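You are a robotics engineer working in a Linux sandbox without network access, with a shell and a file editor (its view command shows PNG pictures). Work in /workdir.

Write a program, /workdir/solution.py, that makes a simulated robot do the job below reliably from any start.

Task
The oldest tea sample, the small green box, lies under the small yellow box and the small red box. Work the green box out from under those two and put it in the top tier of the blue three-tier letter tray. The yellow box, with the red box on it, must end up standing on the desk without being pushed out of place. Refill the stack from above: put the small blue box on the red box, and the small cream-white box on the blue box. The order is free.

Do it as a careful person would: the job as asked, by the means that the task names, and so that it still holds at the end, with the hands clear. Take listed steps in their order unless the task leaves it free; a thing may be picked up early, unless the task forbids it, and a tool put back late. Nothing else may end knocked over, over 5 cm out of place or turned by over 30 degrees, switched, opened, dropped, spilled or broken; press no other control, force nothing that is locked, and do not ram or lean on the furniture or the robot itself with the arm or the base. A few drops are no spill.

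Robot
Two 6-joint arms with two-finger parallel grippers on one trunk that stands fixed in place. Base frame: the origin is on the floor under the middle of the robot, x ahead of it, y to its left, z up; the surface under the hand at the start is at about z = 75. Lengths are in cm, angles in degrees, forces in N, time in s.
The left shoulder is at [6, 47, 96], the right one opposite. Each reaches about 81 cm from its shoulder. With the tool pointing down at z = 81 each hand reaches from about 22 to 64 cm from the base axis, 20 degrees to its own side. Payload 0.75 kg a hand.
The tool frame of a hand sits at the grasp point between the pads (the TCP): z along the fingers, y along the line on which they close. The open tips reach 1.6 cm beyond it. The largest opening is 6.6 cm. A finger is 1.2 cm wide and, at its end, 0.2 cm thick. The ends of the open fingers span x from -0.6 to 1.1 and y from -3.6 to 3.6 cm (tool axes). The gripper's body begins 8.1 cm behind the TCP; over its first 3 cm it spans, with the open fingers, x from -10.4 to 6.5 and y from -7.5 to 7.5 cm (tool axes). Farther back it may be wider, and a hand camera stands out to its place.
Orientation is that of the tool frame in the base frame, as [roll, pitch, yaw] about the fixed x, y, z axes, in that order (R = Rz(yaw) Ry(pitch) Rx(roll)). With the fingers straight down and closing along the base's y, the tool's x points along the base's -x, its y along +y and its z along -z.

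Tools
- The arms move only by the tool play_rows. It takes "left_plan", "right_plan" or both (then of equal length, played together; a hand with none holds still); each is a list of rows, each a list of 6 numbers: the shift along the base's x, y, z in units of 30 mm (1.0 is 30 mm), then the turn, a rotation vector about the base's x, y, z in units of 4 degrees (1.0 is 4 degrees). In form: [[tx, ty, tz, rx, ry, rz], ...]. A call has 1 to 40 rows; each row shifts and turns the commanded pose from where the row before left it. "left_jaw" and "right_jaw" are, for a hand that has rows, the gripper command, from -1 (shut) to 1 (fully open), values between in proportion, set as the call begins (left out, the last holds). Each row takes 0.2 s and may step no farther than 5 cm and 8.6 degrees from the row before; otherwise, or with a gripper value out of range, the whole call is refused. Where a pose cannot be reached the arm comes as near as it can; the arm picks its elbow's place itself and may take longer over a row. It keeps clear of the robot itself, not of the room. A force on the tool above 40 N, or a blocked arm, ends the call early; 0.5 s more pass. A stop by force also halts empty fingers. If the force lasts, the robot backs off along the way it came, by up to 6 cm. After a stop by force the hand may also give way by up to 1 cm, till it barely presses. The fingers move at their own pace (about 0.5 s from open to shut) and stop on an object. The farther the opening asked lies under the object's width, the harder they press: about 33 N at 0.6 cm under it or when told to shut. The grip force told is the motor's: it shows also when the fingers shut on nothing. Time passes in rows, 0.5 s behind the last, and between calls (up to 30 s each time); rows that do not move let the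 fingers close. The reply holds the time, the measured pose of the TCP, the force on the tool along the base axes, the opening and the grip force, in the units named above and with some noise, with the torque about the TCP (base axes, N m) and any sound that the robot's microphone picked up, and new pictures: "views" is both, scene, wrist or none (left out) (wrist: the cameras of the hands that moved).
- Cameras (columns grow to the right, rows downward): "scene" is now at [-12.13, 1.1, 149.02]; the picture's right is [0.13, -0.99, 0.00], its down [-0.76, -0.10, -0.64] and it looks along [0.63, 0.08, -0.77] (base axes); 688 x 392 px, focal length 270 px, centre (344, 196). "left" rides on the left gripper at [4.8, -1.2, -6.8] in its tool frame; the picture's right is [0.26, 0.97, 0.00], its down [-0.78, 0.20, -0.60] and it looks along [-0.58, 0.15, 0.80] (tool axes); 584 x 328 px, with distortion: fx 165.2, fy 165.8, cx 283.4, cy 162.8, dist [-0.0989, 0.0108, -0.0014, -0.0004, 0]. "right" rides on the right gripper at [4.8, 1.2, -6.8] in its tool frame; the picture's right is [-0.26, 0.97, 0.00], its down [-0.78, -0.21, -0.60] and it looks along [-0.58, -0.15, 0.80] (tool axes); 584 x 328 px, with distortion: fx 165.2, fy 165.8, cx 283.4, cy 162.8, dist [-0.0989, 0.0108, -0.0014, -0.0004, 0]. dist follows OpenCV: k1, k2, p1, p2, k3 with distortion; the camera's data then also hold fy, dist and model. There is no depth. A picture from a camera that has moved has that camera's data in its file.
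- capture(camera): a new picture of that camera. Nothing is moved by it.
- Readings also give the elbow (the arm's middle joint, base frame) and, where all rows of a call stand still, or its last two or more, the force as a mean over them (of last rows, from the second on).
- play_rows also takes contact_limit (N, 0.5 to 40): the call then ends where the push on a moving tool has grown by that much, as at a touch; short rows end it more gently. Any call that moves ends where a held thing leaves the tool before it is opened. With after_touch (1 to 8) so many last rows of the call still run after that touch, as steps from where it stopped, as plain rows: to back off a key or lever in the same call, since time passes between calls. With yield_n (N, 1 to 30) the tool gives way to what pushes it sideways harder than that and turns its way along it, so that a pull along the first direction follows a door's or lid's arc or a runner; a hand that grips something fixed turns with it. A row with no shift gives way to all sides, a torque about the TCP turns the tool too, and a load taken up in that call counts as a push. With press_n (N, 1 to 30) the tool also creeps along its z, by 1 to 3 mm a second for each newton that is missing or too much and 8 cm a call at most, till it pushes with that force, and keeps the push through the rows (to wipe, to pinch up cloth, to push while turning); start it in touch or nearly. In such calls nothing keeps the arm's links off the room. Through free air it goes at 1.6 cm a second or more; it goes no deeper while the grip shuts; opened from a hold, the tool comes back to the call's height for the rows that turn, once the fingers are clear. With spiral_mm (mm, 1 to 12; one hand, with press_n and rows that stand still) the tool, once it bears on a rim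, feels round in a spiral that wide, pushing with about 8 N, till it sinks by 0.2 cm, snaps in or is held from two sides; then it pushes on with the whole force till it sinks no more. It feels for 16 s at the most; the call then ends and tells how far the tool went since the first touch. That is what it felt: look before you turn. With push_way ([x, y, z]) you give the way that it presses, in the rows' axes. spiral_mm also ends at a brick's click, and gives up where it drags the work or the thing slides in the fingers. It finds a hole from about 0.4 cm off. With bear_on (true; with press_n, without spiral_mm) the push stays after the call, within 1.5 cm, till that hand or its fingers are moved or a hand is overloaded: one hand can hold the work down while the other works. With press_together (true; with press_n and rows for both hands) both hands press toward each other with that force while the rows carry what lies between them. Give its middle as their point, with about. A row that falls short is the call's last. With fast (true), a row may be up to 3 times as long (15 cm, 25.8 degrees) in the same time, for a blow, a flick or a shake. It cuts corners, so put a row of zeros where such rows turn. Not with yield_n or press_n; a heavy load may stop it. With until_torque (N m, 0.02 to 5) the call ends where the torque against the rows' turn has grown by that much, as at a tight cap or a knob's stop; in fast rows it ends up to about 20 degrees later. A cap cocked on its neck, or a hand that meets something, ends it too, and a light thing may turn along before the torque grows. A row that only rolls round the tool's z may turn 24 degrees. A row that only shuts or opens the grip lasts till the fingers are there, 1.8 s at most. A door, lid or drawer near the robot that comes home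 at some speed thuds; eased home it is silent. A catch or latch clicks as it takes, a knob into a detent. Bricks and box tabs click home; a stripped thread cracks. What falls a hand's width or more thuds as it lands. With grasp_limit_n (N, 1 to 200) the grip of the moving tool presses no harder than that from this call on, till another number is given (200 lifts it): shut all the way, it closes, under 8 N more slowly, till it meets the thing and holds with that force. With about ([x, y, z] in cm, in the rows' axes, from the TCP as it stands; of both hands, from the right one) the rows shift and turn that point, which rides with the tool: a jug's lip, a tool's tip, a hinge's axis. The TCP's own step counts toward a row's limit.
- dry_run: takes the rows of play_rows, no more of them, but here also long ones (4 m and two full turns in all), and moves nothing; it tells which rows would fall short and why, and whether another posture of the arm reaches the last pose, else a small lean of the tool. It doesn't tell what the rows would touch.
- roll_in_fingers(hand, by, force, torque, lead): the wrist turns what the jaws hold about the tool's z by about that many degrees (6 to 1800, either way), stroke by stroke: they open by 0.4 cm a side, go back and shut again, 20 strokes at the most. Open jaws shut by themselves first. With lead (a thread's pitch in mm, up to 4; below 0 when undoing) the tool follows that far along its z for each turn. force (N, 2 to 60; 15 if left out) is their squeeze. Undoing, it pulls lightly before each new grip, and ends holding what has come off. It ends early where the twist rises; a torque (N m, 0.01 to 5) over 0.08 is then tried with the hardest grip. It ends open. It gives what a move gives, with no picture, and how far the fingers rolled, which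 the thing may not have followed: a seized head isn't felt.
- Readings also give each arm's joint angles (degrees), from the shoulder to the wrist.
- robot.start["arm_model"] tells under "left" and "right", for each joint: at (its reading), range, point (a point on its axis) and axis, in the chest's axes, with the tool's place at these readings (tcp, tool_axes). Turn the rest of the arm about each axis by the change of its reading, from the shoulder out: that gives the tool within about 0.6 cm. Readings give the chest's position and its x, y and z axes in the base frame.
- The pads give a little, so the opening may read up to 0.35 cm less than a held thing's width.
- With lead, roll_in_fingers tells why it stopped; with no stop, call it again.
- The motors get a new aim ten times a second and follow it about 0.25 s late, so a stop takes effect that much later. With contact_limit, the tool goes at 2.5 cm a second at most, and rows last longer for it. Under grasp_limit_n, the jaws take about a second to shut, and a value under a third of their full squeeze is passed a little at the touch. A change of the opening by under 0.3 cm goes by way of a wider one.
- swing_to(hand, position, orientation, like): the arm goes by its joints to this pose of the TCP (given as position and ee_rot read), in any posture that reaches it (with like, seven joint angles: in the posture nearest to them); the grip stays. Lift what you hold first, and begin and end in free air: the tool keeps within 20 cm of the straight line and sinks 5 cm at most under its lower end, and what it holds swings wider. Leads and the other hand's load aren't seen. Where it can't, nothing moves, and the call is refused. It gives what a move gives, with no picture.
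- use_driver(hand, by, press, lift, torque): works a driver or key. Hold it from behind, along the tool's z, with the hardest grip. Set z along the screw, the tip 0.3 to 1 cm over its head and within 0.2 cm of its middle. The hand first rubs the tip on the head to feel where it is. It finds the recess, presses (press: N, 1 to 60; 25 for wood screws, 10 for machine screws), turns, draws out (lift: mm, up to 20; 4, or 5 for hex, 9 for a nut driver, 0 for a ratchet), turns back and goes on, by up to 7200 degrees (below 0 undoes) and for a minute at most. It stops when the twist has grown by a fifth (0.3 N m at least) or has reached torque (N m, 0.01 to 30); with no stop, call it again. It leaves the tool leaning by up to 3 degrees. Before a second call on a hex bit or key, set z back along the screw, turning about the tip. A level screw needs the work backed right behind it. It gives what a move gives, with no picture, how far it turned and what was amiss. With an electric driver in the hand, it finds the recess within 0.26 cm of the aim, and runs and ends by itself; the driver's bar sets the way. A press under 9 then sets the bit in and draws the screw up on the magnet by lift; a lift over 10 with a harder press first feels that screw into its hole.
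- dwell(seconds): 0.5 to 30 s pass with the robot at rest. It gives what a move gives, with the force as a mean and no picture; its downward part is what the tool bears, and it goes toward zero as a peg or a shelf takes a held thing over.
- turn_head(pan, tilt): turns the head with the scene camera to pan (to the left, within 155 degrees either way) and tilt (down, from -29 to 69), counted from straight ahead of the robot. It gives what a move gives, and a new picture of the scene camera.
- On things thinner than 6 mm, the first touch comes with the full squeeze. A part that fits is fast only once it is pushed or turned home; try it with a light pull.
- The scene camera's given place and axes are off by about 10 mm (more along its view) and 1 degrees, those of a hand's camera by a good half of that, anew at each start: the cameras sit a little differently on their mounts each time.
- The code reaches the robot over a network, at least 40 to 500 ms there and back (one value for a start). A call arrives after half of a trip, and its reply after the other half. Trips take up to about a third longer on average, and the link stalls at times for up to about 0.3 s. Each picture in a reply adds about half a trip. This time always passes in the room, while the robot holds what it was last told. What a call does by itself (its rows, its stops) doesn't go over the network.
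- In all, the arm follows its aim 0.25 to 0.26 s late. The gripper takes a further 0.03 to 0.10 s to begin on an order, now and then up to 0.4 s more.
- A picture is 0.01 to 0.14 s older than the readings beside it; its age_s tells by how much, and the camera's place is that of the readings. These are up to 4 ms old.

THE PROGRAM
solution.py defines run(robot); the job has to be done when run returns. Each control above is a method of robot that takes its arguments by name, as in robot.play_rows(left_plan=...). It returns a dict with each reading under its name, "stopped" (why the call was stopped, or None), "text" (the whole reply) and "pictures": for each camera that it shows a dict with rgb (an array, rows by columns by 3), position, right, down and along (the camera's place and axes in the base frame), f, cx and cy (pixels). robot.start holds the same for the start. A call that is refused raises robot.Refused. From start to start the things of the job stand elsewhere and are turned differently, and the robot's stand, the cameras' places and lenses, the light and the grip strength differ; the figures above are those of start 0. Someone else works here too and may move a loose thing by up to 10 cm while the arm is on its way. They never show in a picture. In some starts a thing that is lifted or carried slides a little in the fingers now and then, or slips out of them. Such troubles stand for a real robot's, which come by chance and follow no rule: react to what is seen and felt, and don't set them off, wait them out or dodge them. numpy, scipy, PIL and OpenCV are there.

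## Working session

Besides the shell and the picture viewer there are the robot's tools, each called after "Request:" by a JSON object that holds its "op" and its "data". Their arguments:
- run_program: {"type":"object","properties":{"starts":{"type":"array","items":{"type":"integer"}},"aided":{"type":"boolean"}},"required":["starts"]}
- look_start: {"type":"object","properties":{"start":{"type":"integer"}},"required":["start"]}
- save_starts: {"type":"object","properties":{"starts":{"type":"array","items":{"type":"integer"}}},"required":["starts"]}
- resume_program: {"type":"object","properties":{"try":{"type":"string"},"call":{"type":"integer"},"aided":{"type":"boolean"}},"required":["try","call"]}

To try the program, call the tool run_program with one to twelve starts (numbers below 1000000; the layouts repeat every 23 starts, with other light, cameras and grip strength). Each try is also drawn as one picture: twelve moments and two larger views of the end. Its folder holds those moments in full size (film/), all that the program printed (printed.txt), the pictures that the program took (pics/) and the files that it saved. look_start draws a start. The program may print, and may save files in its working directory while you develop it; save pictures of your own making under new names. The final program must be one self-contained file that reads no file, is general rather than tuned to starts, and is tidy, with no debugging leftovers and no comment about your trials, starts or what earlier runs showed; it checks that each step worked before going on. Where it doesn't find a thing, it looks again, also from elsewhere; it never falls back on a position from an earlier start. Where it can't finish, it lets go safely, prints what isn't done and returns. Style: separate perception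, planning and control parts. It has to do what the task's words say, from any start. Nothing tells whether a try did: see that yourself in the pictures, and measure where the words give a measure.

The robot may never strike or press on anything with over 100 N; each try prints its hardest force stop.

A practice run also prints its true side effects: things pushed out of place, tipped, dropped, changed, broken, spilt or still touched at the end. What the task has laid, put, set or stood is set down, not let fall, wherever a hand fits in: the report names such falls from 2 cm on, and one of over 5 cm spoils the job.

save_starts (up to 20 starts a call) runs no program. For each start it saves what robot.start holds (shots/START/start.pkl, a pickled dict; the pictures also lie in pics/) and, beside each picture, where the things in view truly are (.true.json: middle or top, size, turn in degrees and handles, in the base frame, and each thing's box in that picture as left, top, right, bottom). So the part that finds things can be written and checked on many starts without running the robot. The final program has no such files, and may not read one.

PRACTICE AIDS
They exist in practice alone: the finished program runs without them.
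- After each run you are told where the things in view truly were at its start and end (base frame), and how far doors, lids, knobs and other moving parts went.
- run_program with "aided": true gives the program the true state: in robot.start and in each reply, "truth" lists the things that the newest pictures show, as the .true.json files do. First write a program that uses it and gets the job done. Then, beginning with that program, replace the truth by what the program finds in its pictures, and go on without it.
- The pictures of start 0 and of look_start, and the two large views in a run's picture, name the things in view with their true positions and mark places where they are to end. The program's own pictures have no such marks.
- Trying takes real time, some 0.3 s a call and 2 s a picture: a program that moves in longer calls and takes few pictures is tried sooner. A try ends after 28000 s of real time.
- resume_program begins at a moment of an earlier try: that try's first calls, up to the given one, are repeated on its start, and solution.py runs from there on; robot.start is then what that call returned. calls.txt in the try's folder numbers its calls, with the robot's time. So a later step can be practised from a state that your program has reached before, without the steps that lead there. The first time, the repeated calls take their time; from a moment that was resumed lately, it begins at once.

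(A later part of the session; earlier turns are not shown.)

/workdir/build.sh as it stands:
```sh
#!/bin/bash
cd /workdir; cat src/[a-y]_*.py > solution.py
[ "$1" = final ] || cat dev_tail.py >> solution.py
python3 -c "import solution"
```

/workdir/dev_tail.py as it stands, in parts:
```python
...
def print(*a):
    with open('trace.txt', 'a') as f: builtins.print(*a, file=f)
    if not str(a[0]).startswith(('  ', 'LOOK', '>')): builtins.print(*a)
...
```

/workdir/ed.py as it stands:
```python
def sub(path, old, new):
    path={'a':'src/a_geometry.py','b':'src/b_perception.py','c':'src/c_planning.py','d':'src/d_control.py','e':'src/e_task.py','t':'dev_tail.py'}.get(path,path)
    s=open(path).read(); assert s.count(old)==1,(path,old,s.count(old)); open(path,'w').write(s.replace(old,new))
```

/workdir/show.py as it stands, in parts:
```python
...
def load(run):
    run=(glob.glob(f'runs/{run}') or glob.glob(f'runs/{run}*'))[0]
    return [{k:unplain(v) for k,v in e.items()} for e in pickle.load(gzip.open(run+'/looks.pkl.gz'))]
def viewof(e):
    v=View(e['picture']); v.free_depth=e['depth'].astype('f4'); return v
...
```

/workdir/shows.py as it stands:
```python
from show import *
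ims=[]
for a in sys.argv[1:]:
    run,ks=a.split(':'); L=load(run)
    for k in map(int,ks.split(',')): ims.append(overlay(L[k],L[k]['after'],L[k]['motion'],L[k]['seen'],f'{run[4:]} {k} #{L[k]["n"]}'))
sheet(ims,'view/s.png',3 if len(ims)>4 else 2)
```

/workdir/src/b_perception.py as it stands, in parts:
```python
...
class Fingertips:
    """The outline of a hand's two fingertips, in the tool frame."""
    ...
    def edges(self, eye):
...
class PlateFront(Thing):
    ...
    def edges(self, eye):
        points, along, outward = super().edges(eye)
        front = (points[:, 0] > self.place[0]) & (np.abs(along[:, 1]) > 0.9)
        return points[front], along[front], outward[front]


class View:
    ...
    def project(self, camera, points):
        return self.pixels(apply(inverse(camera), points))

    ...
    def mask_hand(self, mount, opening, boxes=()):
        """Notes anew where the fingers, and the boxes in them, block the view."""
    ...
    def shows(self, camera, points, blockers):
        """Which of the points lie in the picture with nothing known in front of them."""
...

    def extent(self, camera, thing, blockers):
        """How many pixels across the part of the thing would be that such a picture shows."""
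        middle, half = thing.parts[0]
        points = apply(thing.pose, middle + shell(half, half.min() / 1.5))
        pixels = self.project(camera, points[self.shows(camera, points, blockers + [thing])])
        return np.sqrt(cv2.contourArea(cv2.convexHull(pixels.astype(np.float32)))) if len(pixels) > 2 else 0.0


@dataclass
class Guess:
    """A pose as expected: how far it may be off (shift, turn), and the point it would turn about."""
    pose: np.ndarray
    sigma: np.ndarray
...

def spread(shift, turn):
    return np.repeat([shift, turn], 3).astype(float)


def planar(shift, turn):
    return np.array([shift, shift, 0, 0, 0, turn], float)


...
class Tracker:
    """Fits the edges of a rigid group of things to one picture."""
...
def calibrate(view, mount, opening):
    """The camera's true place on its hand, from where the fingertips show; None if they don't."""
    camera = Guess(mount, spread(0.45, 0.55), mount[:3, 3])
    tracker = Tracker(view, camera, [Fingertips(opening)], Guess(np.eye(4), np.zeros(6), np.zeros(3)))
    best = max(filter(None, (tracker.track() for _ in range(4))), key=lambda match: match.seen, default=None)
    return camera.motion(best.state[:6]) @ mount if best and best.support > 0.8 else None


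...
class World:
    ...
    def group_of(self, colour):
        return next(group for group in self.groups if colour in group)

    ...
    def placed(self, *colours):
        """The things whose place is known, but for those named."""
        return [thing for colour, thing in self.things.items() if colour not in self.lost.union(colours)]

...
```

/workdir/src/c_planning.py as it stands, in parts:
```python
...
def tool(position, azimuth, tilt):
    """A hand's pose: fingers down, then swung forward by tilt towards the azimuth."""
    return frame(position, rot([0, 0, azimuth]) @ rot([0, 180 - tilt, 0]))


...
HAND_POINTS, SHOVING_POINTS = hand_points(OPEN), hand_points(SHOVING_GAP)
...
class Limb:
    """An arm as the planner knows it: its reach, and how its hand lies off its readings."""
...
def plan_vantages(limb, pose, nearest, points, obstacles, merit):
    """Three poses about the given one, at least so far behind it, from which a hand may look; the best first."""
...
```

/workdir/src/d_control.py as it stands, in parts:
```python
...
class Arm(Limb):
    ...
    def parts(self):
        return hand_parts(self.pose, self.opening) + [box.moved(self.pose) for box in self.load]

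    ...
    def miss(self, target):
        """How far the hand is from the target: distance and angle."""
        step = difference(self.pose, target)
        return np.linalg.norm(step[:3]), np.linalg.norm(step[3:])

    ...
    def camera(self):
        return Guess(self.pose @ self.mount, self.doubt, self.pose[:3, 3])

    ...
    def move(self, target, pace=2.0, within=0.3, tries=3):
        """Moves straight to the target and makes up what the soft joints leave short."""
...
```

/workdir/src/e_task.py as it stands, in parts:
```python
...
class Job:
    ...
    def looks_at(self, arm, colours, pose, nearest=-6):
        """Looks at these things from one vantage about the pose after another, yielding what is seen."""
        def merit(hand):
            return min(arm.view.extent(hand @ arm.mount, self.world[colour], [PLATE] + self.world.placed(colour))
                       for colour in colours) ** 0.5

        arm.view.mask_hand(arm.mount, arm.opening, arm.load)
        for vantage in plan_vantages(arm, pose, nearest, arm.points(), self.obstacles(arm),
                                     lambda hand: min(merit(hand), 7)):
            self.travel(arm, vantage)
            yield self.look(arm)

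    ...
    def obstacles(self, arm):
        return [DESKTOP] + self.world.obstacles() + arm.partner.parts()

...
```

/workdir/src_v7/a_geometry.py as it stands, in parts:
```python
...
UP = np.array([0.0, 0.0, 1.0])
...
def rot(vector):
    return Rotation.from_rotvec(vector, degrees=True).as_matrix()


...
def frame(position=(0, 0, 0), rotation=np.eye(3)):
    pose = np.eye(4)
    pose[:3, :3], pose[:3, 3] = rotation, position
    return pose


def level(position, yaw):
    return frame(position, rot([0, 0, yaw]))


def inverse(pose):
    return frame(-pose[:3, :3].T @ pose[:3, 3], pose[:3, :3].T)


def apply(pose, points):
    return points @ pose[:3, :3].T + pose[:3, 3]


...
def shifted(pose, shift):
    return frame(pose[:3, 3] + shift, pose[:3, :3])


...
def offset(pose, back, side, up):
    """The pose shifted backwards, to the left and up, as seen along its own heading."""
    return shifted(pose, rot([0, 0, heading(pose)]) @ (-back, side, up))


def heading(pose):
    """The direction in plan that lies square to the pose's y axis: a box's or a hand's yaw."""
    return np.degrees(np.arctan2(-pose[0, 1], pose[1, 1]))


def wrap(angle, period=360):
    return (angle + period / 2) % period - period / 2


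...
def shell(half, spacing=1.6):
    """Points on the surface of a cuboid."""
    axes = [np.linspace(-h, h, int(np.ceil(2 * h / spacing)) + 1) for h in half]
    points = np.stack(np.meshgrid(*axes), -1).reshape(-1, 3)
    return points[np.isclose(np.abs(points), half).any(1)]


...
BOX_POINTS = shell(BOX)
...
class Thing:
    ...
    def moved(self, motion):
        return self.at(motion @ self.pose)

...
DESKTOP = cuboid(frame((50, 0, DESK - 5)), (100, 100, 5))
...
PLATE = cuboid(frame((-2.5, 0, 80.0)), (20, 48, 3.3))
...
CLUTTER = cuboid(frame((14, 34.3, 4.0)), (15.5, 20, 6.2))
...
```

Request:
{"op": "run_program", "data": {"starts": [100,101,102,103,104,105,106,107,108,109,110,111]}}

```text
start 100: the program ran to its end; ended at 347 s after 139 calls; force stops 0; side effects: none; picture: runs/025_start100/film.png
truly, at the start (base frame, cm): tea sample box middle [32.0, 5.8, 77.2], turned -90.0 degrees; out-tray stack upper tier top [65.0, 2.5, 97.0], turned -90.0 degrees; tea sample box middle [35.7, -14.1, 77.2], turned -44.0 degrees; tea sample box middle [32.0, 5.8, 86.2], turned -90.0 degrees; tea sample box middle [23.9, -8.8, 77.2], turned -39.0 degrees; tea sample box middle [32.0, 5.8, 81.7], turned -90.0 degrees; tied bundle of flat boxes middle [42.5, 36.0, 82.5], turned -86.0 degrees; red ledger middle [65.0, 3.0, 87.4], turned -90.0 degrees; out-tray stack middle [65.0, 2.5, 88.3], turned -90.0 degrees
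truly, at the end (base frame, cm): tea sample box middle [61.0, -4.8, 99.2], turned -71.0 degrees; out-tray stack upper tier top [65.0, 2.5, 97.0], turned -90.0 degrees; tea sample box middle [31.8, 5.7, 86.2], turned -91.0 degrees; tea sample box middle [31.9, 5.6, 81.7], turned -90.0 degrees; tea sample box middle [31.6, 5.5, 90.7], turned 89.0 degrees; tied bundle of flat boxes middle [42.5, 36.0, 82.5], turned -86.0 degrees; flat gift box middle [43.4, 34.5, 77.8], turned -94.0 degrees; flat gift box middle [43.4, 36.1, 77.0], turned -87.0 degrees; flat gift box middle [42.4, 35.3, 76.2], turned -90.0 degrees; flat gift box middle [42.5, 35.6, 75.4], turned -90.0 degrees; tea sample box middle [31.9, 5.6, 77.2], turned -90.0 degrees
pair [-0.01 -0.16] [ 0.01 -0.15]

start 101: the program ran to its end; ended at 351 s after 159 calls; force stops 0; side effects: none; picture: runs/025_start101/film.png
truly, at the start (base frame, cm): tea sample box middle [32.0, 0.8, 77.2], turned -90.0 degrees; out-tray stack upper tier top [65.0, -2.5, 97.0], turned -90.0 degrees; tea sample box middle [42.3, -17.9, 77.2], turned -52.0 degrees; tea sample box middle [32.0, 0.8, 86.2], turned -90.0 degrees; tea sample box middle [22.6, -12.5, 77.2], turned 157.0 degrees; tea sample box middle [32.0, 0.8, 81.7], turned -90.0 degrees; tied bundle of flat boxes middle [42.5, 31.0, 82.5], turned -86.0 degrees; red ledger middle [65.0, -2.0, 87.4], turned -90.0 degrees; flat gift box middle [43.4, 29.6, 77.8], turned -94.0 degrees; out-tray stack middle [65.0, -2.5, 88.3], turned -90.0 degrees; flat gift box middle [42.4, 30.3, 76.2], turned -90.0 degrees; flat gift box middle [43.4, 31.1, 77.0], turned -87.0 degrees
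truly, at the end (base frame, cm): tea sample box middle [63.2, -7.8, 99.2], turned -60.0 degrees; out-tray stack upper tier top [65.0, -2.5, 97.0], turned -90.0 degrees; tea sample box middle [32.1, 0.7, 86.2], turned -89.0 degrees; tea sample box middle [32.1, 0.8, 81.7], turned -91.0 degrees; tea sample box middle [32.1, 0.7, 90.7], turned 91.0 degrees; tied bundle of flat boxes middle [42.5, 31.0, 82.5], turned -86.0 degrees; flat gift box middle [43.4, 29.6, 77.8], turned -94.0 degrees; flat gift box middle [43.4, 31.1, 77.0], turned -87.0 degrees; flat gift box middle [42.4, 30.3, 76.2], turned -90.0 degrees; flat gift box middle [42.5, 30.6, 75.4], turned -90.0 degrees; tea sample box middle [32.1, 0.7, 77.2], turned -91.0 degrees
pair [ 0.18 -0.  ] [ 0.17 -0.02]

start 102: the program ran to its end; ended at 397 s after 165 calls; force stops 0; side effects: none; picture: runs/025_start102/film.png
truly, at the start (base frame, cm): tea sample box middle [32.0, 5.8, 77.2], turned -90.0 degrees; out-tray stack upper tier top [65.0, 2.5, 97.0], turned -90.0 degrees; tea sample box middle [40.6, -8.9, 77.2], turned -169.0 degrees; tea sample box middle [32.0, 5.8, 86.2], turned -90.0 degrees; tea sample box middle [23.5, -5.8, 77.2], turned 156.0 degrees; tea sample box middle [32.0, 5.8, 81.7], turned -90.0 degrees; tied bundle of flat boxes middle [42.5, 36.0, 82.5], turned -86.0 degrees; flat gift box middle [43.4, 34.6, 77.8], turned -94.0 degrees; out-tray stack middle [65.0, 2.5, 88.3], turned -90.0 degrees; red ledger middle [65.0, 3.0, 87.4], turned -90.0 degrees
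truly, at the end (base frame, cm): tea sample box middle [59.8, -3.2, 99.2], turned -61.0 degrees; out-tray stack upper tier top [65.0, 2.5, 97.0], turned -90.0 degrees; tea sample box middle [32.1, 5.8, 86.2], turned 90.0 degrees; tea sample box middle [32.0, 5.8, 81.7], turned -90.0 degrees; tea sample box middle [32.2, 5.7, 90.7], turned -90.0 degrees; tied bundle of flat boxes middle [42.5, 36.0, 82.5], turned -86.0 degrees; flat gift box middle [43.4, 34.6, 77.8], turned -94.0 degrees; flat gift box middle [43.4, 36.1, 77.0], turned -87.0 degrees; flat gift box middle [42.4, 35.3, 76.2], turned -90.0 degrees; flat gift box middle [42.5, 35.6, 75.4], turned -90.0 degrees; tea sample box middle [32.0, 5.8, 77.2], turned -90.0 degrees
pair [ 0.07 -0.08] [ 0.11 -0.06]

start 103: the program ran to its end; ended at 345 s after 166 calls; force stops 0; side effects: none; picture: runs/025_start103/film.png
truly, at the start (base frame, cm): tea sample box middle [32.0, 5.8, 77.2], turned -90.0 degrees; out-tray stack upper tier top [65.0, 2.5, 97.0], turned -90.0 degrees; tea sample box middle [50.0, -18.1, 77.3], turned 72.0 degrees; tea sample box middle [32.0, 5.8, 86.2], turned -90.0 degrees; tea sample box middle [38.0, -3.6, 77.2], turned -22.0 degrees; tea sample box middle [32.0, 5.8, 81.7], turned -90.0 degrees; tied bundle of flat boxes middle [42.5, 36.0, 82.5], turned -86.0 degrees; flat gift box middle [43.4, 34.6, 77.8], turned -94.0 degrees; red ledger middle [65.0, 3.0, 87.4], turned -90.0 degrees; out-tray stack middle [65.0, 2.5, 88.3], turned -90.0 degrees; flat gift box middle [42.4, 35.3, 76.2], turned -90.0 degrees; flat gift box middle [43.4, 36.1, 77.0], turned -87.0 degrees
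truly, at the end (base frame, cm): tea sample box middle [61.6, -4.5, 99.2], turned -81.0 degrees; out-tray stack upper tier top [65.0, 2.5, 97.0], turned -90.0 degrees; tea sample box middle [32.1, 5.8, 86.2], turned 88.0 degrees; tea sample box middle [31.9, 5.7, 81.7], turned -91.0 degrees; tea sample box middle [32.1, 5.5, 90.7], turned -92.0 degrees; tied bundle of flat boxes middle [42.5, 36.0, 82.5], turned -86.0 degrees; flat gift box middle [43.4, 34.6, 77.8], turned -94.0 degrees; flat gift box middle [43.4, 36.1, 77.0], turned -87.0 degrees; flat gift box middle [42.4, 35.3, 76.2], turned -90.0 degrees; flat gift box middle [42.5, 35.6, 75.4], turned -90.0 degrees; tea sample box middle [31.9, 5.7, 77.2], turned -91.0 degrees
pair [-0.12 -0.08] [-0.08 -0.06]
the fingers did not get round the white box

start 104: the program ran to its end; ended at 289 s after 140 calls; force stops 0; side effects: none; picture: runs/025_start104/film.png
truly, at the start (base frame, cm): tea sample box middle [32.0, 0.8, 77.2], turned -90.0 degrees; out-tray stack upper tier top [65.0, -2.5, 97.0], turned -90.0 degrees; tea sample box middle [41.6, -9.3, 77.2], turned -47.0 degrees; tea sample box middle [32.0, 0.8, 86.2], turned -90.0 degrees; tea sample box middle [24.3, -15.9, 77.2], turned 163.0 degrees; tea sample box middle [32.0, 0.8, 81.7], turned -90.0 degrees; tied bundle of flat boxes middle [42.5, 31.0, 82.5], turned -86.0 degrees; flat gift box middle [43.4, 29.5, 77.8], turned -94.0 degrees; flat gift box middle [42.4, 30.3, 76.2], turned -90.0 degrees; flat gift box middle [43.4, 31.1, 77.0], turned -87.0 degrees; red ledger middle [65.0, -2.0, 87.4], turned -90.0 degrees; out-tray stack middle [65.0, -2.5, 88.3], turned -90.0 degrees; flat gift box middle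 [42.5, 30.6, 75.4], turned -90.0 degrees
truly, at the end (base frame, cm): tea sample box middle [65.0, -4.5, 99.2], turned -41.0 degrees; out-tray stack upper tier top [65.0, -2.5, 97.0], turned -90.0 degrees; tea sample box middle [31.9, 0.8, 86.2], turned -91.0 degrees; tea sample box middle [31.9, 0.9, 81.7], turned -91.0 degrees; tea sample box middle [31.8, 0.7, 90.7], turned -92.0 degrees; tied bundle of flat boxes middle [42.5, 31.0, 82.5], turned -86.0 degrees; flat gift box middle [43.4, 29.5, 77.8], turned -94.0 degrees; flat gift box middle [43.4, 31.1, 77.0], turned -87.0 degrees; flat gift box middle [42.4, 30.3, 76.2], turned -90.0 degrees; flat gift box middle [42.5, 30.6, 75.4], turned -90.0 degrees; tea sample box middle [31.9, 0.9, 77.2], turned -91.0 degrees
pair [-0.09 -0.02] [-0.08 -0.03]

start 105: the program ran to its end; ended at 337 s after 153 calls; force stops 0; side effects: none; picture: runs/025_start105/film.png
truly, at the start (base frame, cm): tea sample box middle [32.0, 5.8, 77.2], turned -90.0 degrees; out-tray stack upper tier top [65.0, 2.5, 97.0], turned -90.0 degrees; tea sample box middle [38.7, -10.8, 77.2], turned -142.0 degrees; tea sample box middle [32.0, 5.8, 86.2], turned -90.0 degrees; tea sample box middle [23.1, -17.8, 77.3], turned 47.0 degrees; tea sample box middle [32.0, 5.8, 81.7], turned -90.0 degrees; tied bundle of flat boxes middle [42.5, 36.0, 82.5], turned -86.0 degrees; red ledger middle [65.0, 3.0, 87.4], turned -90.0 degrees; flat gift box middle [43.4, 34.5, 77.8], turned -94.0 degrees; out-tray stack middle [65.0, 2.5, 88.3], turned -90.0 degrees
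truly, at the end (base frame, cm): tea sample box middle [60.5, -4.4, 99.2], turned -60.0 degrees; out-tray stack upper tier top [65.0, 2.5, 97.0], turned -90.0 degrees; tea sample box middle [32.0, 5.8, 86.2], turned -87.0 degrees; tea sample box middle [32.0, 5.8, 81.7], turned -89.0 degrees; tea sample box middle [32.3, 5.8, 90.7], turned -90.0 degrees; tied bundle of flat boxes middle [42.5, 36.0, 82.5], turned -86.0 degrees; flat gift box middle [43.4, 34.5, 77.8], turned -94.0 degrees; flat gift box middle [43.4, 36.1, 77.0], turned -87.0 degrees; flat gift box middle [42.4, 35.3, 76.2], turned -90.0 degrees; flat gift box middle [42.5, 35.6, 75.4], turned -90.0 degrees; tea sample box middle [32.0, 5.8, 77.2], turned -89.0 degrees
pair [0.17 0.04] [0.16 0.03]
the blue box is not seen where it was

start 106: the program ran to its end; ended at 361 s after 171 calls; force stops 0; side effects: none; picture: runs/025_start106/film.png
truly, at the start (base frame, cm): tea sample box middle [32.0, 5.8, 77.2], turned -90.0 degrees; out-tray stack upper tier top [65.0, 2.5, 97.0], turned -90.0 degrees; tea sample box middle [41.2, -13.4, 77.2], turned -99.0 degrees; tea sample box middle [32.0, 5.8, 86.2], turned -90.0 degrees; tea sample box middle [23.2, -13.4, 77.2], turned 121.0 degrees; tea sample box middle [32.0, 5.8, 81.7], turned -90.0 degrees; tied bundle of flat boxes middle [42.5, 36.0, 82.5], turned -86.0 degrees; red ledger middle [65.0, 3.0, 87.4], turned -90.0 degrees; out-tray stack middle [65.0, 2.5, 88.3], turned -90.0 degrees; flat gift box middle [43.4, 34.6, 77.8], turned -94.0 degrees
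truly, at the end (base frame, cm): tea sample box middle [60.9, -4.5, 99.2], turned -60.0 degrees; out-tray stack upper tier top [65.0, 2.5, 97.0], turned -90.0 degrees; tea sample box middle [31.9, 5.8, 86.2], turned -90.0 degrees; tea sample box middle [31.9, 5.5, 81.7], turned -90.0 degrees; tea sample box middle [31.9, 6.1, 90.7], turned -90.0 degrees; tied bundle of flat boxes middle [42.5, 36.0, 82.5], turned -86.0 degrees; flat gift box middle [43.4, 34.6, 77.8], turned -94.0 degrees; flat gift box middle [43.4, 36.1, 77.0], turned -87.0 degrees; flat gift box middle [42.4, 35.3, 76.2], turned -90.0 degrees; flat gift box middle [42.5, 35.6, 75.4], turned -90.0 degrees; tea sample box middle [31.9, 5.5, 77.2], turned -90.0 degrees
pair [-0.17 -0.18] [-0.14 -0.15]
the place for the white box is not seen where it was

start 107: the program ran to its end; ended at 326 s after 146 calls; force stops 0; side effects: none; picture: runs/025_start107/film.png
truly, at the start (base frame, cm): tea sample box middle [32.0, 5.8, 77.2], turned -90.0 degrees; out-tray stack upper tier top [65.0, 2.5, 97.0], turned -90.0 degrees; tea sample box middle [42.2, -5.7, 77.2], turned 171.0 degrees; tea sample box middle [32.0, 5.8, 86.2], turned -90.0 degrees; tea sample box middle [25.8, -13.1, 77.2], turned 36.0 degrees; tea sample box middle [32.0, 5.8, 81.7], turned -90.0 degrees; tied bundle of flat boxes middle [42.5, 36.0, 82.5], turned -86.0 degrees; red ledger middle [65.0, 3.0, 87.4], turned -90.0 degrees; flat gift box middle [43.4, 34.5, 77.8], turned -94.0 degrees; out-tray stack middle [65.0, 2.5, 88.3], turned -90.0 degrees; flat gift box middle [42.4, 35.3, 76.2], turned -90.0 degrees; flat gift box middle [43.4, 36.1, 77.0], turned -87.0 degrees
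truly, at the end (base frame, cm): tea sample box middle [59.8, -4.2, 99.2], turned -60.0 degrees; out-tray stack upper tier top [65.0, 2.5, 97.0], turned -90.0 degrees; tea sample box middle [30.8, 5.7, 86.2], turned 88.0 degrees; tea sample box middle [31.7, 5.9, 81.7], turned -91.0 degrees; tea sample box middle [30.7, 5.6, 90.7], turned -93.0 degrees; tied bundle of flat boxes middle [42.5, 36.0, 82.5], turned -86.0 degrees; flat gift box middle [43.4, 34.5, 77.8], turned -94.0 degrees; flat gift box middle [43.4, 36.1, 77.0], turned -87.0 degrees; flat gift box middle [42.4, 35.3, 76.2], turned -90.0 degrees; flat gift box middle [42.5, 35.6, 75.4], turned -90.0 degrees; tea sample box middle [31.7, 5.9, 77.2], turned -91.0 degrees
pair [-0.2   0.11] [-0.2   0.09]

start 108: the program ran to its end; ended at 302 s after 148 calls; force stops 2, the hardest at 40 N; side effects: none; picture: runs/025_start108/film.png
truly, at the start (base frame, cm): tea sample box middle [32.0, 5.8, 77.2], turned -90.0 degrees; out-tray stack upper tier top [65.0, 2.5, 97.0], turned -90.0 degrees; tea sample box middle [39.9, -10.5, 77.2], turned 149.0 degrees; tea sample box middle [32.0, 5.8, 86.2], turned -90.0 degrees; tea sample box middle [29.5, -14.9, 77.2], turned -105.0 degrees; tea sample box middle [32.0, 5.8, 81.7], turned -90.0 degrees; red ledger middle [65.0, 3.0, 87.4], turned -90.0 degrees; tied bundle of flat boxes middle [42.5, 36.0, 82.5], turned -86.0 degrees; out-tray stack middle [65.0, 2.5, 88.3], turned -90.0 degrees
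truly, at the end (base frame, cm): tea sample box middle [61.4, -5.4, 99.2], turned -77.0 degrees; out-tray stack upper tier top [65.0, 2.5, 97.0], turned -90.0 degrees; tea sample box middle [32.2, 6.4, 86.2], turned 86.0 degrees; tea sample box middle [31.9, 5.7, 81.7], turned -90.0 degrees; tea sample box middle [31.8, 6.6, 90.7], turned 85.0 degrees; tied bundle of flat boxes middle [42.5, 36.0, 82.5], turned -86.0 degrees; flat gift box middle [43.4, 34.5, 77.8], turned -94.0 degrees; flat gift box middle [43.4, 36.1, 77.0], turned -87.0 degrees; flat gift box middle [42.4, 35.3, 76.2], turned -90.0 degrees; flat gift box middle [42.5, 35.6, 75.4], turned -90.0 degrees; tea sample box middle [31.8, 5.6, 77.2], turned -91.0 degrees
pair [ 0.03 -0.28] [ 0.03 -0.3 ]

start 109: the program ran to its end; ended at 301 s after 143 calls; force stops 0; side effects: none; picture: runs/025_start109/film.png
truly, at the start (base frame, cm): tea sample box middle [32.0, 5.8, 77.2], turned -90.0 degrees; out-tray stack upper tier top [65.0, 2.5, 97.0], turned -90.0 degrees; tea sample box middle [46.8, -14.2, 77.2], turned -136.0 degrees; tea sample box middle [32.0, 5.8, 86.2], turned -90.0 degrees; tea sample box middle [29.8, -4.8, 77.2], turned 49.0 degrees; tea sample box middle [32.0, 5.8, 81.7], turned -90.0 degrees; tied bundle of flat boxes middle [42.5, 36.0, 82.5], turned -86.0 degrees; flat gift box middle [43.4, 34.6, 77.8], turned -94.0 degrees; red ledger middle [65.0, 3.0, 87.4], turned -90.0 degrees
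truly, at the end (base frame, cm): tea sample box middle [62.1, -3.8, 99.2], turned -61.0 degrees; out-tray stack upper tier top [65.0, 2.5, 97.0], turned -90.0 degrees; tea sample box middle [32.2, 5.8, 86.2], turned -90.0 degrees; tea sample box middle [32.2, 5.8, 81.7], turned -89.0 degrees; tea sample box middle [32.3, 5.9, 90.7], turned -90.0 degrees; tied bundle of flat boxes middle [42.5, 36.0, 82.5], turned -86.0 degrees; flat gift box middle [43.4, 34.6, 77.8], turned -94.0 degrees; flat gift box middle [43.4, 36.1, 77.0], turned -87.0 degrees; flat gift box middle [42.4, 35.3, 76.2], turned -90.0 degrees; flat gift box middle [42.5, 35.6, 75.4], turned -90.0 degrees; tea sample box middle [32.2, 5.8, 77.2], turned -89.0 degrees
pair [ 0.1  -0.06] [ 0.15 -0.03]

start 110: the program ran to its end; ended at 357 s after 156 calls; force stops 0; side effects: none; picture: runs/025_start110/film.png
truly, at the start (base frame, cm): tea sample box middle [32.0, 5.8, 77.2], turned -90.0 degrees; out-tray stack upper tier top [65.0, 2.5, 97.0], turned -90.0 degrees; tea sample box middle [43.9, -5.2, 77.2], turned 90.0 degrees; tea sample box middle [32.0, 5.8, 86.2], turned -90.0 degrees; tea sample box middle [23.9, -13.6, 77.2], turned -21.0 degrees; tea sample box middle [32.0, 5.8, 81.7], turned -90.0 degrees; tied bundle of flat boxes middle [42.5, 36.0, 82.5], turned -86.0 degrees; flat gift box middle [43.4, 34.6, 77.8], turned -94.0 degrees; flat gift box middle [42.4, 35.3, 76.2], turned -90.0 degrees
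truly, at the end (base frame, cm): tea sample box middle [60.9, -4.8, 99.2], turned -59.0 degrees; out-tray stack upper tier top [65.0, 2.5, 97.0], turned -90.0 degrees; tea sample box middle [31.9, 5.8, 86.2], turned 89.0 degrees; tea sample box middle [31.9, 5.8, 81.7], turned -90.0 degrees; tea sample box middle [31.8, 5.7, 90.7], turned 90.0 degrees; tied bundle of flat boxes middle [42.5, 36.0, 82.5], turned -86.0 degrees; flat gift box middle [43.4, 34.6, 77.8], turned -94.0 degrees; flat gift box middle [43.4, 36.1, 77.0], turned -87.0 degrees; flat gift box middle [42.4, 35.3, 76.2], turned -90.0 degrees; flat gift box middle [42.5, 35.6, 75.4], turned -90.0 degrees; tea sample box middle [31.9, 5.8, 77.2], turned -90.0 degrees
pair [-0.12 -0.09] [-0.1  -0.12]

start 111: the program ran to its end; ended at 410 s after 193 calls; force stops 0; side effects: none; picture: runs/025_start111/film.png
truly, at the start (base frame, cm): tea sample box middle [32.0, 5.8, 77.2], turned -90.0 degrees; out-tray stack upper tier top [65.0, 2.5, 97.0], turned -90.0 degrees; tea sample box middle [43.4, -4.1, 77.2], turned 35.0 degrees; tea sample box middle [32.0, 5.8, 86.2], turned -90.0 degrees; tea sample box middle [22.0, -18.4, 77.3], turned -77.0 degrees; tea sample box middle [32.0, 5.8, 81.7], turned -90.0 degrees; tied bundle of flat boxes middle [42.5, 36.0, 82.5], turned -86.0 degrees; flat gift box middle [43.4, 34.6, 77.8], turned -94.0 degrees; flat gift box middle [42.4, 35.3, 76.2], turned -90.0 degrees; flat gift box middle [43.4, 36.1, 77.0], turned -87.0 degrees; red ledger middle [65.0, 3.0, 87.4], turned -90.0 degrees; flat gift box middle [42.5, 35.6, 75.4], turned -90.0 degrees; out-tray stack middle [65.0, 2.5, 88.3], turned -90.0 degrees
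truly, at the end (base frame, cm): tea sample box middle [61.6, -4.6, 99.2], turned -62.0 degrees; out-tray stack upper tier top [65.0, 2.5, 97.0], turned -90.0 degrees; tea sample box middle [32.0, 5.6, 86.2], turned 87.0 degrees; tea sample box middle [31.9, 5.6, 81.7], turned -91.0 degrees; tea sample box middle [32.0, 5.6, 90.7], turned -93.0 degrees; tied bundle of flat boxes middle [42.5, 36.0, 82.5], turned -86.0 degrees; flat gift box middle [43.4, 34.6, 77.8], turned -94.0 degrees; flat gift box middle [43.4, 36.1, 77.0], turned -87.0 degrees; flat gift box middle [42.4, 35.3, 76.2], turned -90.0 degrees; flat gift box middle [42.5, 35.6, 75.4], turned -90.0 degrees; tea sample box middle [31.9, 5.6, 77.2], turned -90.0 degrees
pair [ 0.01 -0.13] [ 0.02 -0.15]
the green box did not touch down where it should
the place for the white box is not seen where it was
```

```bash
cd /workdir && for r in 103:fingers 106:"place for" 111:"did not touch" 111:"place for" ; do n=${r%%:*}; echo "=== $n"; grep -m1 -B14 -A3 "TROUBLE.*${r#*:}" runs/025_start$n/trace.txt | cut -c1-200; done; echo === 108; grep -B4 -A3 '!!' runs/025_start108/trace.txt | cut -c1-200
```

```text
=== 103
LOOK 27 #118 [-0.23  0.   -0.9  -3.96  2.21  1.76] tray[s0.94 n121 65.0 3.3 0] yellow[s0.84 n37 31.8 6.2 0] white[s0.98 n41 38.0 -3.1 69] cpu 0.6
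  #119 t252 r n2 to (37.25 -5.06 84.36 az69.1 t30.0) miss [ 0.27 -0.1   0.18] [-0.1 -0.3 -0.5] F[2. 2. 6.] w6.60  
LOOK 28 #120 [-0.11  0.11  0.04  0.03  0.14  0.32] tray[s0.96 n91 65.1 3.3 1] yellow[s0.78 n27 31.9 6.1 -0] white[s1.00 n41 38.0 -3.1 69] cpu 0.7
  #121 t255 r n2 to (37.50 -4.54 82.14 az68.9 t30.0) miss [0.01 0.09 0.23] [ 0.1 -0.3  0.3] F[ -8. -10.   5.] w6.60  
  #122 t257 r n1 to (37.50 -4.54 82.14 az68.9 t30.0) miss [0.04 0.14 0.23] [ 0.3 -0.4  0.3] F[-0. -1.  4.] w6.60  
  #123 t258 r n1 to (37.50 -4.54 82.14 az68.9 t30.0) miss [ 0.02 -0.03  0.04] [ 0.1 -0.2 -0.3] F[-0. -1.  5.] w6.60  
LOOK 29 #124 [-0.05  0.    0.03  0.18  0.13  0.07] tray[s0.97 n83 65.1 3.2 1] yellow[s0.93 n28 31.9 6.0 -0] white[s0.98 n44 38.1 -3.1 69] cpu 0.5
  #125 t262 r n3 to (37.62 -4.21 80.77 az68.7 t30.1) miss [-0.11 -0.17 -0.21] [-0.1  0.6 -0. ] F[ -9. -10.   6.] w6.60  
  #126 t263 r n3 to (37.78 -3.85 79.36 az68.7 t30.0) miss [0.07 0.1  0.35] [ 0.1 -0.2 -0.1] F[ -8. -10.   6.] w6.60  
  #127 t265 r n3 to (37.95 -3.48 77.95 az68.7 t30.0) miss [0.14 0.1  0.39] [ 0.8 -0.5 -0.1] F[-7. -9.  7.] w6.60  
  #128 t266 r n1 to (37.95 -3.48 77.95 az68.7 t30.0) miss [0.34 0.27 0.62] [ 0.5 -0.8  0.1] F[ -9. -11.   5.] w6.60  
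  #129 jaw r 6.6 -> w6.60 moved [0.01 0.05 0.01 0.   0.   0.  ] F[ -9. -11.   4.] 0.1
  #130 t271 r n7 to (37.26 -5.25 85.03 az68.7 t30.0) miss [-0.12  0.32 -0.08] [-0.1  0.1  0.6] F[10. 13. -8.] w6.60  
  #131 t273 r n1 to (37.26 -5.25 85.03 az68.7 t30.0) miss [-0.25 -0.13 -0.43] [-0.7  0.5 -0.1] F[11. 13. -6.] w6.60  
> TROUBLE take the fingers did not get round the white box
the fingers did not get round the white box
> transfer white 
  #132 t276 r n5 to (37.39 -4.94 87.53 az68.7 t20.0) miss [ 0.31 -0.13 -0.05] [ 0.4 -0.2 -0.3] F[-10. -13.   0.] w6.60  
=== 106
  #112 t229 r n3 to (24.30 -12.67 79.26 az-148.4 t49.8) miss [0.01 0.03 0.2 ] [ 0.3 -0.3  0. ] F[2. 3. 5.] w6.60  
  #113 t230 r n3 to (23.75 -13.02 77.95 az-148.3 t50.0) miss [0.07 0.13 0.08] [ 0.1 -0.   0.4] F[4. 4. 4.] w6.60  
  #114 jaw r 0.0 -> w5.81 moved [-0.07 -0.08 -0.08 -0.05  0.09 -0.1 ] F[4. 3. 6.] 14.5
  #115 t234 r n4 to (23.75 -12.97 81.95 az-148.0 t50.0) miss [ 0.21  0.29 -0.08] [ 0.4 -0.1  0.2] F[ 3.  5. -9.] w5.81  
> put right 
  #117 t247 r n44 to (31.31 5.95 97.95 az-0.0 t50.0) miss [-0.2   0.09 -0.65] [-1.9  1.5 -0.4] F[0. 3. 6.] w5.81  
   held white [ 0.47 -0.01  0.47  0.18  0.6   0.09]
LOOK 28 #118 [ 0.04 -0.   -0.28  3.75  2.03  0.47] tray[s1.00 n21 65.1 2.8 -0] cpu 0.2
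  #119 t251 r n5 to (25.31 5.96 97.95 az-0.0 t50.0) miss [0.27 0.11 0.32] [ 0.1 -0.3  0.4] F[1. 4. 4.] w5.81  
   held white [-0.01 -0.    0.   -0.01 -0.23  0.02]
LOOK 29 #120 [0. 0. 0. 0. 0. 0.]  cpu 0.4
  #121 t255 r n5 to (28.31 -0.05 97.95 az-0.0 t50.0) miss [-0.36 -0.18  0.03] [0.1 0.1 0.1] F[ 2. 21. -2.] w5.81  
   held white [ 0.    0.01 -0.   -0.22  0.12  0.07]
LOOK 30 #122 [0. 0. 0. 0. 0. 0.]  cpu 0.4
> TROUBLE put the place for the white box is not seen where it was
the place for the white box is not seen where it was
> deliver right
> put right 
=== 111
   held green [-0.07 -0.01  0.06 -0.13  2.66  0.06]
LOOK 13 #62 [ 0.   -0.11  0.84 -0.92 -2.4  -0.71] tray[s0.94 n74 65.1 2.9 1] cpu 0.2
  #63 t131 r n6 to (56.31 -8.15 110.44 az40.6 t52.9) miss [-0.07 -0.18  0.46] [0.6 0.  0.1] F[14. 11.  6.] w5.82  
   held green [ 0.01  0.03  0.02 -0.49  0.11 -0.78]
LOOK 14 #64 [ 0.03  0.03  0.07 -0.91 -0.6  -1.38] tray[s0.93 n84 65.1 2.8 2] cpu 0.2
  #65 t135 r n4 to (60.26 -5.05 107.46 az41.1 t53.0) miss [-0.    0.06 -0.16] [ 0.2 -0.2 -0.1] F[-23. -15.  -8.] w5.82  
   held green [ 0.    0.03  0.   -0.38 -0.03 -0.48]
LOOK 15 #66 [-0.   -0.24 -0.04  0.22  0.34  0.46] tray[s0.97 n37 65.1 3.1 1] cpu 0.2
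> lower right 
  #67 t138 r n3 to (60.38 -4.94 105.76 az40.8 t50.4) miss [ 0.18 -0.36  0.09] [ 0.2  0.1 -0.2] F[-24. -18.  -9.] w5.82  
  #68 t140 r n3 to (60.48 -4.65 104.24 az40.2 t47.7) miss [-0.02  0.09 -0.  ] [-0.2 -0.2  0.3] F[-25. -19.  -9.] w5.82  
  #69 t141 r n3 to (60.59 -4.35 102.72 az39.5 t44.9) miss [ 0.   -0.02 -0.27] [-0.1  0.2 -0.2] F[-26. -19.  -9.] w5.82  
  #70 t142 r n1 to (60.59 -4.35 102.72 az39.5 t44.9) miss [-0.02  0.12  1.  ] [ 0.3 -0.6  0.1] F[-2. -2. -4.] w5.82  
  #71 t144 r n4 to (60.27 -5.23 107.28 az41.5 t53.1) miss [-0.1   0.26  0.  ] [0.2 0.  0. ] F[27. 20.  7.] w5.82  
> TROUBLE lower the green box did not touch down where it should
the green box did not touch down where it should
> deliver right
> put right 
=== 111
  #133 t266 r n3 to (22.78 -17.98 79.34 az-166.8 t40.1) miss [0.04 0.13 0.08] [ 0.1 -0.2 -0.1] F[4. 2. 5.] w6.60  
  #134 t268 r n3 to (22.27 -18.12 77.95 az-166.9 t40.0) miss [0.13 0.04 0.14] [ 0.3 -0.2 -0.2] F[4. 2. 5.] w6.60  
  #135 jaw r 0.0 -> w5.82 moved [-0.09  0.   -0.05 -0.02  0.1   0.1 ] F[2. 0. 4.] 15.0
  #136 t272 r n4 to (22.31 -18.08 82.04 az-167.0 t39.9) miss [ 0.16  0.21 -0.03] [ 0.4 -0.3  0. ] F[-1. -2. -8.] w5.82  
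> put right 
  #138 t284 r n38 to (31.19 0.02 98.04 az-2.7 t39.9) miss [-0.04  0.02 -0.81] [-1.8  1.3 -0. ] F[1. 3. 5.] w5.82  
   held white [ 0.42 -0.01  0.53  0.06 -0.03  0.09]
LOOK 30 #139 [-0.17  0.36  0.81  1.   -4.84  2.86] tray[s1.00 n38 65.4 2.9 2] cpu 0.5
  #140 t287 r n4 to (31.47 6.01 98.04 az-2.7 t39.9) miss [ 0.03  0.27 -0.2 ] [ 0.1 -0.3  0. ] F[ -6. -26.  -5.] w5.82  
   held white [-0.    0.01 -0.03  0.65 -0.82 -0.31]
LOOK 31 #141 [-0.26 -0.01  0.06 -0.09 -0.19 -0.24] tray[s1.00 n25 65.7 2.9 2] cpu 0.2
  #142 t291 r n5 to (25.19 0.30 98.04 az-2.7 t39.9) miss [0.26 0.05 0.45] [-0.2 -0.1 -0.3] F[ 4. 22.  1.] w5.82  
   held white [ 0.   -0.01 -0.12 -1.29 -2.51  0.  ]
LOOK 32 #143 [-0.1   0.03 -0.04  0.17  0.52  0.41] tray[s1.00 n32 65.8 2.9 2] cpu 0.5
> TROUBLE put the place for the white box is not seen where it was
the place for the white box is not seen where it was
> deliver right
> put right 
=== 108
> lower right 
  #66 t140 r n3 to (59.33 -3.94 105.81 az9.4 t50.0) miss [-0.06  0.02  0.09] [-0.2 -0.3 -0. ] F[-20. -19.  -7.] w5.81  
  #67 t142 r n3 to (59.54 -3.99 104.33 az9.5 t47.2) miss [-0.05 -0.09 -0.13] [-0.  -0.2  0.1] F[-24. -23.  -9.] w5.81  
  #68 t143 r n3 to (59.74 -4.05 102.85 az9.5 t44.5) miss [ 0.04  0.02 -0.11] [ 0.4  0.4 -0.3] F[-25. -23.  -9.] w5.81  
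  !! #69 stopped stopped in row 5 (right hand): the force on the tool passed its limit at 40 N (the readings are from after the stop); the commanded pose is now the measured one
  #70 t146 r n4 to (59.74 -4.05 101.45 az9.5 t44.5) miss [-0.01 -0.12  0.89] [ 0.1  0.4 -0.3] F[-20. -20.  -8.] w5.81  
  #72 jaw r 6.6 -> w6.61 moved [0. 0. 0. 0. 0. 0.] F[-1. -1. -0.] 0.0
  !! #73 stopped stopped in row 4 (right hand): the force on the tool passed its limit at 40 N (the readings are from after the stop); the commanded pose is now the measured one
  #74 t152 r n5 to (59.13 -4.16 107.60 az9.5 t52.5) miss [ 0.48 -0.06 -3.17] [-0.9  6.7 -0.1] F[-24. -23.  -9.] w6.61  
  #75 t154 r n4 to (59.13 -4.16 107.60 az9.5 t52.5) miss [ 0.24 -0.05 -0.23] [-0.4  0.1 -0. ] F[26. 26.  8.] w6.61  
> inspect right green
```

```bash
cd /workdir && python3 shows.py 025_start106:28,29,30 025_start111:30,31,32
```

```text
(no output)
```

View /workdir/view/s.png

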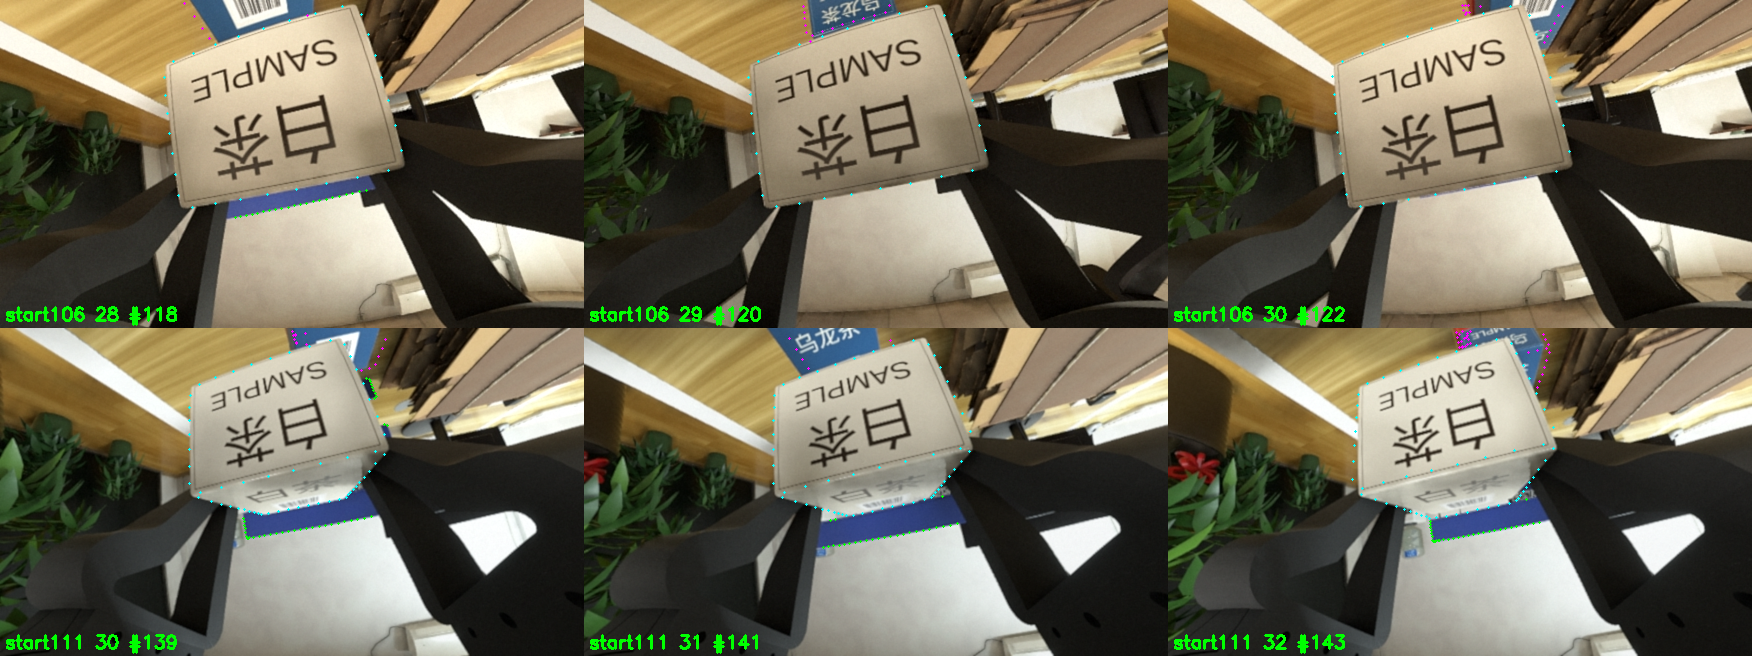

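```bash
cd /workdir && cat > e1.py <<'EOF'
from ed import sub
sub('c','''    ways = np.array(list(itertools.product(nearest + np.arange(0, 19, 3), (-10, -6, 0, 6, 10), (0, 3))))
    poses = np.array([offset(pose, *way) for way in ways])
''','''    backs, sides, rises, dips = nearest + np.arange(0, 19, 3), (-10, -6, 0, 6, 10), (0, 3), (0, 20)
    ways = np.array(list(itertools.product(backs, sides, rises, dips)))
    poses = np.array([offset(pose, *way[:3]) @ frame(rotation=rot([0, way[3], 0])) for way in ways])
    ways = ways / (1, 1, 1, 2)
''')
sub('d','''        for stage in stages:
            self.move(stage, pace=0.6, within=within if stage is stages[-1] else 0.45, tries=2)
            if self.miss(stage)[0] > 0.75:
                return False
        return True
''','''        for stage in stages:
            self.move(stage, pace=0.6, within=within if stage is stages[-1] else 0.45, tries=2)
            if self.miss(stage)[0] > 0.75:
                self.move(stage, pace=0.6, tries=1)
            if self.miss(stage)[0] > 0.75:
                return False
        return True
''')
sub('d','''            if short > 0.25:
''','''            if 0.25 < short < depth + 1.8:
''')
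EOF
python3 e1.py; rm e1.py; ./build.sh; cat > t_v2.py <<'EOF'
from show import *
import time
for run,k,side,hov in (('025_start106',28,'right',tool((31.3,5.95,94.95),0,50)),('025_start111',30,'right',tool((31.47,6.01,95.04),-2.7,40))):
    L=load(run); e=L[k]; W=e['after']; W.fixed=[PLATE,CLUTTER.moved(frame((32,5.8,77.25)))]; v=viewof(e); hand,mount,op=e['hand'][0]
    load_=[b.moved(inverse(e['motion']@hand)) for b in e['held']]
    hov=shifted(W['blue'].pose,(0,0,8))@level((0,0,0),0 if abs(wrap(heading(W['blue'].pose)))<90 else 180)@inverse(load_[0].pose)
    pts=np.vstack([HAND_POINTS]+[apply(b.pose,BOX_POINTS-s*UP) for b in load_ for s in (0,2)])
    ext=lambda h:v.extent(h@mount,W['blue'],[PLATE]+W.placed('blue'))
    t=time.process_time()
    for P in plan_vantages(Limb(side),hov,-6,pts,[DESKTOP]+W.obstacles(),lambda h:min(ext(h)**.5,7)):
        print(run,(P[:3,3]-hov[:3,3]).round(1),np.degrees(np.arccos(-P[2,2])).round(),'extent %.0f'%ext(P), 'edge pts',len(Tracker(v,Guess(P@mount,spread(1,1),P[:3,3]),[W[c] for c in W.group_of('blue')],Guess(np.eye(4),planar(1,1),np.zeros(3))).edges(np.zeros(12))[1]))
    print(time.process_time()-t)
EOF
python3 t_v2.py
```

```text
025_start106 [ -3. -10.   0.] 51.0 extent 58 edge pts 19
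025_start106 [-3. -6.  3.] 31.0 extent 50 edge pts 21
025_start106 [ -9. -10.   0.] 51.0 extent 59 edge pts 39
0.19057554300000001
025_start111 [-3.3 -5.9  3. ] 40.0 extent 51 edge pts 25
025_start111 [ -0.4 -10.    0. ] 40.0 extent 65 edge pts 23
025_start111 [-6.4 -9.7  0. ] 40.0 extent 73 edge pts 49
0.17234705700000008
```

```bash
cd /workdir && cat > e1.py <<'EOF'
from ed import sub
sub('b','''    def extent(self, camera, thing, blockers):
        """How many pixels across the part of the thing would be that such a picture shows."""
        middle, half = thing.parts[0]
        points = apply(thing.pose, middle + shell(half, half.min() / 1.5))
        pixels = self.project(camera, points[self.shows(camera, points, blockers + [thing])])
        return np.sqrt(cv2.contourArea(cv2.convexHull(pixels.astype(np.float32)))) if len(pixels) > 2 else 0.0
''','''    def extent(self, camera, thing, blockers):
        """How many pixels across the part of the thing would be that such a picture shows."""
        middle, half = thing.parts[0]
        points = apply(thing.pose, middle + shell(half, half.min() / 1.5))
        pixels = self.project(camera, points[self.shows(camera, points, blockers)])
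        return np.sqrt(cv2.contourArea(cv2.convexHull(pixels.astype(np.float32)))) if len(pixels) > 2 else 0.0

    def outline(self, camera, things, blockers):
        """How many sample points of the things' common outline such a picture would show."""
        tracker = Tracker(self, Guess(camera, np.zeros(6), camera[:3, 3]), things, STANDING, blockers)
        return np.linalg.norm(tracker.edges(np.zeros(12))[3], axis=1).sum()
''')
sub('b','''def spread(shift, turn):''','''STANDING = Guess(np.eye(4), np.zeros(6), np.zeros(3))      # of things whose place is beyond doubt


def spread(shift, turn):''')
sub('b','''[Fingertips(opening)], Guess(np.eye(4), np.zeros(6), np.zeros(3)))''','''[Fingertips(opening)], STANDING)''')
sub('e','''        """Looks at these things from one vantage about the pose after another, yielding what is seen."""
        def merit(hand):
            return min(arm.view.extent(hand @ arm.mount, self.world[colour], [PLATE] + self.world.placed(colour))
                       for colour in colours) ** 0.5

        arm.view.mask_hand(arm.mount, arm.opening, arm.load)
        for vantage in plan_vantages(arm, pose, nearest, arm.points(), self.obstacles(arm),
                                     lambda hand: min(merit(hand), 7)):
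''','''        """Looks at these things of one group from one vantage about the pose after another.

        Yields what is seen from each."""
        world, view = self.world, arm.view
        group, blockers = [world[colour] for colour in world.group_of(min(colours))], [PLATE] + world.placed()

        def merit(hand):
            extents = [view.extent(hand @ arm.mount, world[colour], blockers) for colour in colours]
            return min(50, *extents, 2 * view.outline(hand @ arm.mount, group, blockers)) ** 0.5

        view.mask_hand(arm.mount, arm.opening, arm.load)
        for vantage in plan_vantages(arm, pose, nearest, arm.points(), self.obstacles(arm), merit):
''')
EOF
python3 e1.py; rm e1.py; ./build.sh; cat > t_v2.py <<'EOF'
from show import *
import time
for run,k,side in (('025_start106',28,'right'),('025_start111',30,'right')):
    L=load(run); e=L[k]; W=e['after']; W.fixed=[PLATE,CLUTTER.moved(frame((32,5.8,77.25)))]; v=viewof(e); hand,mount,op=e['hand'][0]
    load_=[b.moved(inverse(e['motion']@hand)) for b in e['held']]
    hov=shifted(W['blue'].pose,(0,0,8))@level((0,0,0),0 if abs(wrap(heading(W['blue'].pose)))<90 else 180)@inverse(load_[0].pose)
    pts=np.vstack([HAND_POINTS]+[apply(b.pose,BOX_POINTS-s*UP) for b in load_ for s in (0,2)])
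    B=[PLATE]+W.placed(); G=[W[c] for c in W.group_of('blue')]
    ext=lambda h:v.extent(h@mount,W['blue'],B); out=lambda h:v.outline(h@mount,G,B)
    print('as run',[(round(ext(L[j]['motion']@L[j]['hand'][0][0])),round(out(L[j]['motion']@L[j]['hand'][0][0]))) for j in range(k,k+3)])
    t=time.process_time()
    for P in plan_vantages(Limb(side),hov,-6,pts,[DESKTOP]+W.obstacles(),lambda h:min(50,ext(h),2*out(h))**.5):
        print(run,(P[:3,3]-hov[:3,3]).round(1),np.degrees(np.arccos(-P[2,2])).round(),'extent %.0f outline %.0f'%(ext(P),out(P)))
    print(time.process_time()-t)
EOF
python3 t_v2.py
```

```text
as run [(33, 5), (38, 7), (44, 7)]
025_start106 [ -9. -10.   0.] 51.0 extent 59 outline 25
025_start106 [ -6. -10.   0.] 31.0 extent 63 outline 32
025_start106 [-9. -0.  3.] 51.0 extent 28 outline 15
0.7449509660000001
as run [(44, 7), (37, 5), (51, 10)]
025_start111 [-6.4 -9.7  0. ] 40.0 extent 73 outline 26
025_start111 [-3.4 -9.9  0. ] 20.0 extent 70 outline 35
025_start111 [ -0.4 -10.    0. ] 40.0 extent 65 outline 16
0.6570454130000001
```

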